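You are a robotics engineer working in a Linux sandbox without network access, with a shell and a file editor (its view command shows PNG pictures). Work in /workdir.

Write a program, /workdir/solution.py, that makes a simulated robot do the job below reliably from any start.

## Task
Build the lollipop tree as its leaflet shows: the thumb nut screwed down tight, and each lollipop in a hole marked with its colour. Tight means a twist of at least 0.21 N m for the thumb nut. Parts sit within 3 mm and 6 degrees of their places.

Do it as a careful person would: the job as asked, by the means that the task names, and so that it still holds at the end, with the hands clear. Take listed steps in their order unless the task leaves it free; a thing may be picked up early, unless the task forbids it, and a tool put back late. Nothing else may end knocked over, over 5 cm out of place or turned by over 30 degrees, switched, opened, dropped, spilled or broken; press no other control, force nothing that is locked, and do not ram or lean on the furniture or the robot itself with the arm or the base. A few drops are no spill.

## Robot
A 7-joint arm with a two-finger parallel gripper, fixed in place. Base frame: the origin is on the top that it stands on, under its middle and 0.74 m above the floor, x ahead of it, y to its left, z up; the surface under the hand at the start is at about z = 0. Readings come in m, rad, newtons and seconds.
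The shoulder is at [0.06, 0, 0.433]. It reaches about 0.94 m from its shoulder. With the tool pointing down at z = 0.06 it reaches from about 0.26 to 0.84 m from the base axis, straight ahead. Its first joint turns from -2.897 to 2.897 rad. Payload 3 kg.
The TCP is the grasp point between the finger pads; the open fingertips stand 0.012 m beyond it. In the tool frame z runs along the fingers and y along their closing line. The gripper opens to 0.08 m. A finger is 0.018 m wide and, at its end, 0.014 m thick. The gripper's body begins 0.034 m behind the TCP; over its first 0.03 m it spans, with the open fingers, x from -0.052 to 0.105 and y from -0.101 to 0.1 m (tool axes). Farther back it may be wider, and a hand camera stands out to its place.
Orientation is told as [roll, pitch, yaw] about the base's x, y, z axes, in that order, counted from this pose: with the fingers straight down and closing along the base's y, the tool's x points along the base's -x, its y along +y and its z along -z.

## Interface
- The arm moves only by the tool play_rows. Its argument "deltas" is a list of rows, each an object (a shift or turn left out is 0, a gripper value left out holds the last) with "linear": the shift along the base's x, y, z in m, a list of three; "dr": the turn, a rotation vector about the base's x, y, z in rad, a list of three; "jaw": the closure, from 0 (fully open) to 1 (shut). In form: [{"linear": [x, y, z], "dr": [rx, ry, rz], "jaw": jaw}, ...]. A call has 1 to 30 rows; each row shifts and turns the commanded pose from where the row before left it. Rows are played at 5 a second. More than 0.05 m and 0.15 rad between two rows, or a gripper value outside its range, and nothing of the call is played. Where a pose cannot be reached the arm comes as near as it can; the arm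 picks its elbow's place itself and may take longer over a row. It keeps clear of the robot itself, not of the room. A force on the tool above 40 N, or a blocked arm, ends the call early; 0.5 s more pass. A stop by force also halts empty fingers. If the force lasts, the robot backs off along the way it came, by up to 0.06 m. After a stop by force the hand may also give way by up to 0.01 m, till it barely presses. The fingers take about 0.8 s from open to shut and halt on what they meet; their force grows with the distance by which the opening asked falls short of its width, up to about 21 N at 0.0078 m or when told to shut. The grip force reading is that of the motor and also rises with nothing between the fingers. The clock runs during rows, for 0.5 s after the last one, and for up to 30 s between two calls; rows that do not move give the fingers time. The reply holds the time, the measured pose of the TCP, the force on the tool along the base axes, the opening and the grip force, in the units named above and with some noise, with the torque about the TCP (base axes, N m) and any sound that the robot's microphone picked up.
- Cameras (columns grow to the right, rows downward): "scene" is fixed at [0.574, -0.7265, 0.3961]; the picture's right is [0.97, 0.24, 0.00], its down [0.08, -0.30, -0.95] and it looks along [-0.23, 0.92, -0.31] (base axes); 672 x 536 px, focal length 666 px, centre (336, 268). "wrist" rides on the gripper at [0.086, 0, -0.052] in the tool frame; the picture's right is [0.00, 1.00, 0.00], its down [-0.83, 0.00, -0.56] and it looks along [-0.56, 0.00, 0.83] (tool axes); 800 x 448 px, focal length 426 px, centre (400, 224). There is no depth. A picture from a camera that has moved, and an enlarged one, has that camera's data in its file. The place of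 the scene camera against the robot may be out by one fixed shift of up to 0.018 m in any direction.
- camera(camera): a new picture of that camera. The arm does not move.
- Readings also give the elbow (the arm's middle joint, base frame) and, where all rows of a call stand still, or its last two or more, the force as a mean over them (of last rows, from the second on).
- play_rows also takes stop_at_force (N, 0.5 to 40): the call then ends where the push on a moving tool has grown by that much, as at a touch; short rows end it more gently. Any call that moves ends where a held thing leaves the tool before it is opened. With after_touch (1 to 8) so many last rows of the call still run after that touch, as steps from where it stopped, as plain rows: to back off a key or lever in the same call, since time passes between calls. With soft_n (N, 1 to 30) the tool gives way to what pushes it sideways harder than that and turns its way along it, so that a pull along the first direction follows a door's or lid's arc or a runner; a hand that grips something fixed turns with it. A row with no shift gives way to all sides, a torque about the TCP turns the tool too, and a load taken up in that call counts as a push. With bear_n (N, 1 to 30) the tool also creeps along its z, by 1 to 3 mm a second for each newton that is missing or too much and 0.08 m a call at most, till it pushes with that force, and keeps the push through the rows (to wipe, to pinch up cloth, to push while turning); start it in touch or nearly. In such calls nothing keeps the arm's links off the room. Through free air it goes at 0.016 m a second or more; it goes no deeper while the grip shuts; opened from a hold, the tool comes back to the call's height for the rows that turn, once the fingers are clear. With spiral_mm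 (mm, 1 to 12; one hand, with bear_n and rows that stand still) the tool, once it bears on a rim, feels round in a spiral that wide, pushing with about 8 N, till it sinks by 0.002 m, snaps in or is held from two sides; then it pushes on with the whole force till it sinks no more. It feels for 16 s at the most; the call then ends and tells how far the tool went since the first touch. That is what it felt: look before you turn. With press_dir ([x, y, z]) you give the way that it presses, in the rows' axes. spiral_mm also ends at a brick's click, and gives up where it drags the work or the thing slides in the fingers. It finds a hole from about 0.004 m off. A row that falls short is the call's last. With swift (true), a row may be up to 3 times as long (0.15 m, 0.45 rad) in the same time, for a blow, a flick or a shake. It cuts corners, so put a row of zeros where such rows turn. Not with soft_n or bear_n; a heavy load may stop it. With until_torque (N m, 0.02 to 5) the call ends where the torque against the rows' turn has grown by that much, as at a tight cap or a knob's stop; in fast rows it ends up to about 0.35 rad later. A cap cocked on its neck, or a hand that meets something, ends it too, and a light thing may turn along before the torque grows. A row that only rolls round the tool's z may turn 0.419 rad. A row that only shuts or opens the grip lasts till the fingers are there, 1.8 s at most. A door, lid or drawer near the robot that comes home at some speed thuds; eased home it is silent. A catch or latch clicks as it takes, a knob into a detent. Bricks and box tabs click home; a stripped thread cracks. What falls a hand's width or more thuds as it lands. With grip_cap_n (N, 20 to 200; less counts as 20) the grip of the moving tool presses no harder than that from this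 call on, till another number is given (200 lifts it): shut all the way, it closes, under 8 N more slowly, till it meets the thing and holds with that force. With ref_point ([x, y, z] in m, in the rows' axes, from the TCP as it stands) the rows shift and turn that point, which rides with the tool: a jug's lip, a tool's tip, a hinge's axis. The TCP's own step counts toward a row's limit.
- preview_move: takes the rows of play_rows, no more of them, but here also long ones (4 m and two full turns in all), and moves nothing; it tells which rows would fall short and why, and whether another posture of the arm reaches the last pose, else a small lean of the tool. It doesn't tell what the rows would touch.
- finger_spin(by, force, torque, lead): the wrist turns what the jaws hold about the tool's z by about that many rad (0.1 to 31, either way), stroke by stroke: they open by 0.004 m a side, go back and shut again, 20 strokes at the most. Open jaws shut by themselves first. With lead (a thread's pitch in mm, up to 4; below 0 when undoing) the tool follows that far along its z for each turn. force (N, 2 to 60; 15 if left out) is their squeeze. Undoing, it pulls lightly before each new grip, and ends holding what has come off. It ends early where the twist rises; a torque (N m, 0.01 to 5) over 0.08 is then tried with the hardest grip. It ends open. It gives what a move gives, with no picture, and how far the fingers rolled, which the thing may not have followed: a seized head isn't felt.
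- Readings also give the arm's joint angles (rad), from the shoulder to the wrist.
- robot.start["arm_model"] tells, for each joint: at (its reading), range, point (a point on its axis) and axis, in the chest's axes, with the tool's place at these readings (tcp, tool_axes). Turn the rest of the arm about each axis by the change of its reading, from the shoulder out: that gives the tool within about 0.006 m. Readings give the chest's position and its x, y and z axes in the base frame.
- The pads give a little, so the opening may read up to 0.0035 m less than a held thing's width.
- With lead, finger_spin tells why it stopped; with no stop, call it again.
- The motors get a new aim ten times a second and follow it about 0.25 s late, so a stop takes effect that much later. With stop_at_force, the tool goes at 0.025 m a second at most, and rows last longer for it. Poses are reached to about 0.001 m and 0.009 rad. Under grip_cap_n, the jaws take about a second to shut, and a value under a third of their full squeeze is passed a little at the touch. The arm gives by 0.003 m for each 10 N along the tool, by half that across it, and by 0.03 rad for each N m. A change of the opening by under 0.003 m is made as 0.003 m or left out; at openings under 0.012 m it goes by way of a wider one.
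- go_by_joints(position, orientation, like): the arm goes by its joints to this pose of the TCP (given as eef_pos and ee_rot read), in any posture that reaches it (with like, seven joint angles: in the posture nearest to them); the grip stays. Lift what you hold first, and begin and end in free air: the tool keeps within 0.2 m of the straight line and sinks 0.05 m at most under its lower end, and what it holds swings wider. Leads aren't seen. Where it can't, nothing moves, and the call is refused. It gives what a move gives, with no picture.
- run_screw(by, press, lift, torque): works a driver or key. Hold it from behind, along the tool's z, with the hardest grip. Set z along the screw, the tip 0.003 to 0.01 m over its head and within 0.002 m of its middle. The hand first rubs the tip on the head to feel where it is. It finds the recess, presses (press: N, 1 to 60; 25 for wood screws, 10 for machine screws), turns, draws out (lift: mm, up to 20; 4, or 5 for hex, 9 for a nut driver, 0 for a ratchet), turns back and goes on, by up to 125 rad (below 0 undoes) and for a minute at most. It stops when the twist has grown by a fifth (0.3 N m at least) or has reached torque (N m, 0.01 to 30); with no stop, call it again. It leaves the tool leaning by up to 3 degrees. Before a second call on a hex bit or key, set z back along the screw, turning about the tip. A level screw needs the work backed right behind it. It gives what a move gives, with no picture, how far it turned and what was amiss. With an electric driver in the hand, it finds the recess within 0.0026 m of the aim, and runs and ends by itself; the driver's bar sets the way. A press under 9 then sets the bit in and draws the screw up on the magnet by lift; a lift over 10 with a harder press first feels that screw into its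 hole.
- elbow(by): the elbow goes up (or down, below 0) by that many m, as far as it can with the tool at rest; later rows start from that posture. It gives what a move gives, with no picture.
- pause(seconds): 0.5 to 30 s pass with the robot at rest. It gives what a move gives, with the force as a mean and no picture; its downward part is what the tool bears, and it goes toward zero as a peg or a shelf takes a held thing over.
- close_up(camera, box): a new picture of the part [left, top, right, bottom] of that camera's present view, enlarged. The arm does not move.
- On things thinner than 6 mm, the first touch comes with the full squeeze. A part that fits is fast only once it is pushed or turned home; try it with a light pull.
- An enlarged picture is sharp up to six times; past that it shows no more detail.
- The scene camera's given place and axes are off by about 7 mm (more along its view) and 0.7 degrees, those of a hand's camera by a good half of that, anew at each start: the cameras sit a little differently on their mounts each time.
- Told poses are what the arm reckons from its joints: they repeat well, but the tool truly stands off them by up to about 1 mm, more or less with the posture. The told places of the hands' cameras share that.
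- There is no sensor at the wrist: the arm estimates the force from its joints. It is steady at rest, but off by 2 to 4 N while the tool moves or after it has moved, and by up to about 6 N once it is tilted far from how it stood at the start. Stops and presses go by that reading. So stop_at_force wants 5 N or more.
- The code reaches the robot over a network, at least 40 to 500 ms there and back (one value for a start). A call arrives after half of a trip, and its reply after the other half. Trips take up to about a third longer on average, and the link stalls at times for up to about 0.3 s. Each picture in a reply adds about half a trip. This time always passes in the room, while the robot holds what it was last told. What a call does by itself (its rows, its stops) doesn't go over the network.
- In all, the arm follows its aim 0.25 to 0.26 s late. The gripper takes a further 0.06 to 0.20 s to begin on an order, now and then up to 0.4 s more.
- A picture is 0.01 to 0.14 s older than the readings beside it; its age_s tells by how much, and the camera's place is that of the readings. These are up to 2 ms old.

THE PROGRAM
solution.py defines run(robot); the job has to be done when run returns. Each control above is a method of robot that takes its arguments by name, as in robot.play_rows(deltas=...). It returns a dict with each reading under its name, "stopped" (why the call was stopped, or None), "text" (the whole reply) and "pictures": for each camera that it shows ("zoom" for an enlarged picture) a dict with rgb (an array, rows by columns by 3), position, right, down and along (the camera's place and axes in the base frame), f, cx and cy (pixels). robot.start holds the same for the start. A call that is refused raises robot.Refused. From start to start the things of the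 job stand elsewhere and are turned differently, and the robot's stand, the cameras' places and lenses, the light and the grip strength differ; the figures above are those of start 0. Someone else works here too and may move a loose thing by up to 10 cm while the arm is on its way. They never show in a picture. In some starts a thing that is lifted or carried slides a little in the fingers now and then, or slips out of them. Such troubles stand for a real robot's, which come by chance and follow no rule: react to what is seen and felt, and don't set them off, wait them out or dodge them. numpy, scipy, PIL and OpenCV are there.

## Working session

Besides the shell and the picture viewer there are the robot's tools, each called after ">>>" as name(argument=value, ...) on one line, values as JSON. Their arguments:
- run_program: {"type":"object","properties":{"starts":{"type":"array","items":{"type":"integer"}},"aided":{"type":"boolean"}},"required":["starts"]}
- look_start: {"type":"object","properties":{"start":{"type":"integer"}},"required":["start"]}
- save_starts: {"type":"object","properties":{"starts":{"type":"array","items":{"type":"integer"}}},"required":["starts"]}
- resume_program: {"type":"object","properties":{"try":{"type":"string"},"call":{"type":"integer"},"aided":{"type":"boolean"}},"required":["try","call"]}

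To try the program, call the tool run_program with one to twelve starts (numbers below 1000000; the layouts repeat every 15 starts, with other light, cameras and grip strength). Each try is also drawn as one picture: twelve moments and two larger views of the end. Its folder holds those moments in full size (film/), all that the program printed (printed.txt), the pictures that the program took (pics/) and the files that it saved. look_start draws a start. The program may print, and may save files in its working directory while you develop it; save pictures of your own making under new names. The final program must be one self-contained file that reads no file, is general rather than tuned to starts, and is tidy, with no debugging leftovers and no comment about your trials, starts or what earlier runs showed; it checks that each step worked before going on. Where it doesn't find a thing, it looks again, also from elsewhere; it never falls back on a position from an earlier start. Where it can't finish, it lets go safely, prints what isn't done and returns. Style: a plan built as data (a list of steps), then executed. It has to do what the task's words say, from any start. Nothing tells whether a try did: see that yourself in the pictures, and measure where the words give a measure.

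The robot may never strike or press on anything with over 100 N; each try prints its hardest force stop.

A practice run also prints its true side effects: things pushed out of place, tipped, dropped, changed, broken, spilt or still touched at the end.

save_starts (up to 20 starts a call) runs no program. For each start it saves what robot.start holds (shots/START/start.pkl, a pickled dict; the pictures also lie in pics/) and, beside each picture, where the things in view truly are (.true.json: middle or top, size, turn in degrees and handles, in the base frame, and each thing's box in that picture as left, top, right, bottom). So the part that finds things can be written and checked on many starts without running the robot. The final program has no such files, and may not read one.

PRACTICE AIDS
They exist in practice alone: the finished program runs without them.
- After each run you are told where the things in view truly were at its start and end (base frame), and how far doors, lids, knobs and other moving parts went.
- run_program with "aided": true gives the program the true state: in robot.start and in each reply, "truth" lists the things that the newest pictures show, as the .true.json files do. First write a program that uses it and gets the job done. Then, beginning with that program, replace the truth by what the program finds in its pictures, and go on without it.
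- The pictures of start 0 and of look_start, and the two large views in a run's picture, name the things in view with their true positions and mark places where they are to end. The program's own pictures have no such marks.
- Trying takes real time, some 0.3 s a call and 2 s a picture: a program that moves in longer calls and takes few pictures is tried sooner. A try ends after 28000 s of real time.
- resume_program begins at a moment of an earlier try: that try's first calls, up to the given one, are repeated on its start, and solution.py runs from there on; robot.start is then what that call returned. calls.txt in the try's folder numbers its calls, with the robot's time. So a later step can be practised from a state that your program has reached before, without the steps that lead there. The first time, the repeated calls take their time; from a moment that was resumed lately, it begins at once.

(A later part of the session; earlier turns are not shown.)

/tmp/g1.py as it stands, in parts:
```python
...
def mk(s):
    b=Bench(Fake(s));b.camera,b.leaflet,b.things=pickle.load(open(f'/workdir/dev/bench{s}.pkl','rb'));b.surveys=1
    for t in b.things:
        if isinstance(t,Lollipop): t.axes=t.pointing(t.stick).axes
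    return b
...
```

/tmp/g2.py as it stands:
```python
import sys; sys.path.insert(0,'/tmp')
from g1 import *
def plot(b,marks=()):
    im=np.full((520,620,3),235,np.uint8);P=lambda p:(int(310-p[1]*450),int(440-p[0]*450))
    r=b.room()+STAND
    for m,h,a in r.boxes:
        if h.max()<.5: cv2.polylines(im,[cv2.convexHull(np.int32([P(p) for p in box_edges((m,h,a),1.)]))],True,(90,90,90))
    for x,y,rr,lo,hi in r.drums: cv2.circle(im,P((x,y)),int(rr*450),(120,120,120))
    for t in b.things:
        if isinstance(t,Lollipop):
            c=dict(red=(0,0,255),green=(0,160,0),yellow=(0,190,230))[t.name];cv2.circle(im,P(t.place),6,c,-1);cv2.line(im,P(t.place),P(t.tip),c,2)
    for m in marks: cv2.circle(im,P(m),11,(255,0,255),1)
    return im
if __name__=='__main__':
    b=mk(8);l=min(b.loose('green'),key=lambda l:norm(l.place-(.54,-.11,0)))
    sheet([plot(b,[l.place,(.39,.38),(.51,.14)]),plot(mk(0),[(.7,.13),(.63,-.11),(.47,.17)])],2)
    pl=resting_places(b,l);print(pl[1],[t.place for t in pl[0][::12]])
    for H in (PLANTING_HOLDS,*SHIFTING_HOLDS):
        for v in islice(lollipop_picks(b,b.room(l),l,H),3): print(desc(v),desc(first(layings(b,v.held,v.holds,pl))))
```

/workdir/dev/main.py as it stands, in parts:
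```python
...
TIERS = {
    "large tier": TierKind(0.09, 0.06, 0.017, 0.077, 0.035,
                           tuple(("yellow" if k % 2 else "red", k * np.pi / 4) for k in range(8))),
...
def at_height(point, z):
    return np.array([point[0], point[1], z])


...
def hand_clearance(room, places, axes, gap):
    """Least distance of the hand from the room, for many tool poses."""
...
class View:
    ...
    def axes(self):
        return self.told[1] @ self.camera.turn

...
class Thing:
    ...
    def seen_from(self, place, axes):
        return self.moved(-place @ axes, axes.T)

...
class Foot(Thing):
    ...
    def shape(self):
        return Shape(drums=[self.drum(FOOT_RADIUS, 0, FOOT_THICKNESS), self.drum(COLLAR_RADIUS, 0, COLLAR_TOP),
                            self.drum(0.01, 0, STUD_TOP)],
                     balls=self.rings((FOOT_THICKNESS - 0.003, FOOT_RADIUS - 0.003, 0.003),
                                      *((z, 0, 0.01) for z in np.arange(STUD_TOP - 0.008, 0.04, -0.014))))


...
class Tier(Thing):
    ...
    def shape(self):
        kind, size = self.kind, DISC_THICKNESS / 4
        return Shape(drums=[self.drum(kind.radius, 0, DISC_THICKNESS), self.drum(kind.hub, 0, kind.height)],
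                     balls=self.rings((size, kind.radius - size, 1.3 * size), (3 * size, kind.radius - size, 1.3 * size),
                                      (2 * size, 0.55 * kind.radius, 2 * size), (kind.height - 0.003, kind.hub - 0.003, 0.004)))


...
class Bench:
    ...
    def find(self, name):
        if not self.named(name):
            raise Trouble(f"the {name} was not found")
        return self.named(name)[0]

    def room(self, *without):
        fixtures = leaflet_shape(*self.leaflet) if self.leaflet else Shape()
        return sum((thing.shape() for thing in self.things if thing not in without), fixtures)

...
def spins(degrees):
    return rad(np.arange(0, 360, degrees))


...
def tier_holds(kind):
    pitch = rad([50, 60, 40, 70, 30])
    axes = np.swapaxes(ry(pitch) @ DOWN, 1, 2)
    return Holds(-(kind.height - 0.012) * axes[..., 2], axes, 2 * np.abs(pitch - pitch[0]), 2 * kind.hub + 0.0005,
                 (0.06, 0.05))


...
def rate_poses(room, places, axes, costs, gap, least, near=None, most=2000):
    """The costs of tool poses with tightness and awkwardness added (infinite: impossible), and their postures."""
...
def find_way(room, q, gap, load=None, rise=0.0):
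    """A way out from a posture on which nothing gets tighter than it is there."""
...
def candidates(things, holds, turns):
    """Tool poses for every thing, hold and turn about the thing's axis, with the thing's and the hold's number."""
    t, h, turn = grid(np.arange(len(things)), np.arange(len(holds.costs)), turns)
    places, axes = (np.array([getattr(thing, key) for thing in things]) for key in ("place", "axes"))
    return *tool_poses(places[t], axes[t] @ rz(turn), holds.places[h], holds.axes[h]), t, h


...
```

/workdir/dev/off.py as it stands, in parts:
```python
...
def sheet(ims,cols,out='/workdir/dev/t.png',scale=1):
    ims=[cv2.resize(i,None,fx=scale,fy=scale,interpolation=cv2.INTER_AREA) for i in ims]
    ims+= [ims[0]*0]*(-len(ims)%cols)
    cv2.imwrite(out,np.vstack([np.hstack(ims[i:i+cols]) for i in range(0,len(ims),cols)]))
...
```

```bash
cd /workdir; cat > /tmp/g3.py <<'E'
import sys; sys.path.insert(0,'/tmp')
from g2 import *
M={1:[(.28,-.33)],2:[(.26,-.44),(.28,-.31)],3:[(.65,0)],4:[(.08,-.15),(.32,-.14)],5:[(.5,.08)],6:[(.44,-.31),(.49,-.05)],7:[(.44,-.19),(.67,-.02)],9:[(.49,-.45),(.17,-.16)],12:[(.47,-.16),(.49,-.28)],13:[(.49,-.06),(.42,.28)],14:[(.28,-.29)],0:[]}
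sheet([cv2.putText(plot(mk(s),m)[20:480,80:],str(s),(10,30),0,1,(0,0,0)) for s,m in M.items()],4,scale=.9)
b=mk(8);n='large tier';k=TIERS[n];foot=b.find('foot');t=b.find(n);H=tier_holds(k);room=b.room(t);seat=Tier(n,at_height(foot.place,k.seat),foot.axes)
for i in range(5):
    P,A,_,_=candidates([seat],replace(H,places=H.places[i:i+1],axes=H.axes[i:i+1],costs=np.zeros(1)),spins(90))
    c,q=rate_poses(room,P,A,0.,.05,.0015);j=c.argmin();print(c,hand_clearance(room,P,A,.05)*1e3)
    load=seat.seen_from(P[j],A[j]).shape().balls
    print(find_way(room,q[j],H.width,load,.153),find_way(room+seat.shape(),q[j],.06))
E
python /tmp/g3.py
```

```text
[inf inf inf inf] [0.55 0.55 0.55 0.55]
None None
[0.36 0.37 0.54 0.42] [6.94 6.94 6.94 6.94]
Way(shifts=array([[0.  , 0.  , 0.  ],
       [0.  , 0.  , 0.15]]), q=array([-0.43,  0.35,  0.11,  2.26,  0.37,  1.52,  0.26])) Way(shifts=array([[ 0.  ,  0.  ,  0.  ],
       [ 0.04, -0.04,  0.03]]), q=array([-0.44,  0.74,  0.07,  1.97,  0.32,  1.43,  0.21]))
[inf inf inf inf] [-6.23 -6.23 -6.23 -6.23]
None None
[0.01 0.01 0.16 0.11] [12.77 12.77 12.77 12.77]
Way(shifts=array([[0.  , 0.  , 0.  ],
       [0.  , 0.  , 0.15]]), q=array([-0.46,  0.47,  0.11,  2.16,  0.39,  1.68,  0.25])) Way(shifts=array([[ 0.  ,  0.  ,  0.  ],
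       [ 0.05, -0.05,  0.02]]), q=array([-0.46,  0.89,  0.08,  1.8 ,  0.33,  1.63,  0.21]))
[inf inf inf inf] [-11.77 -11.77 -11.77 -11.77]
None None
```

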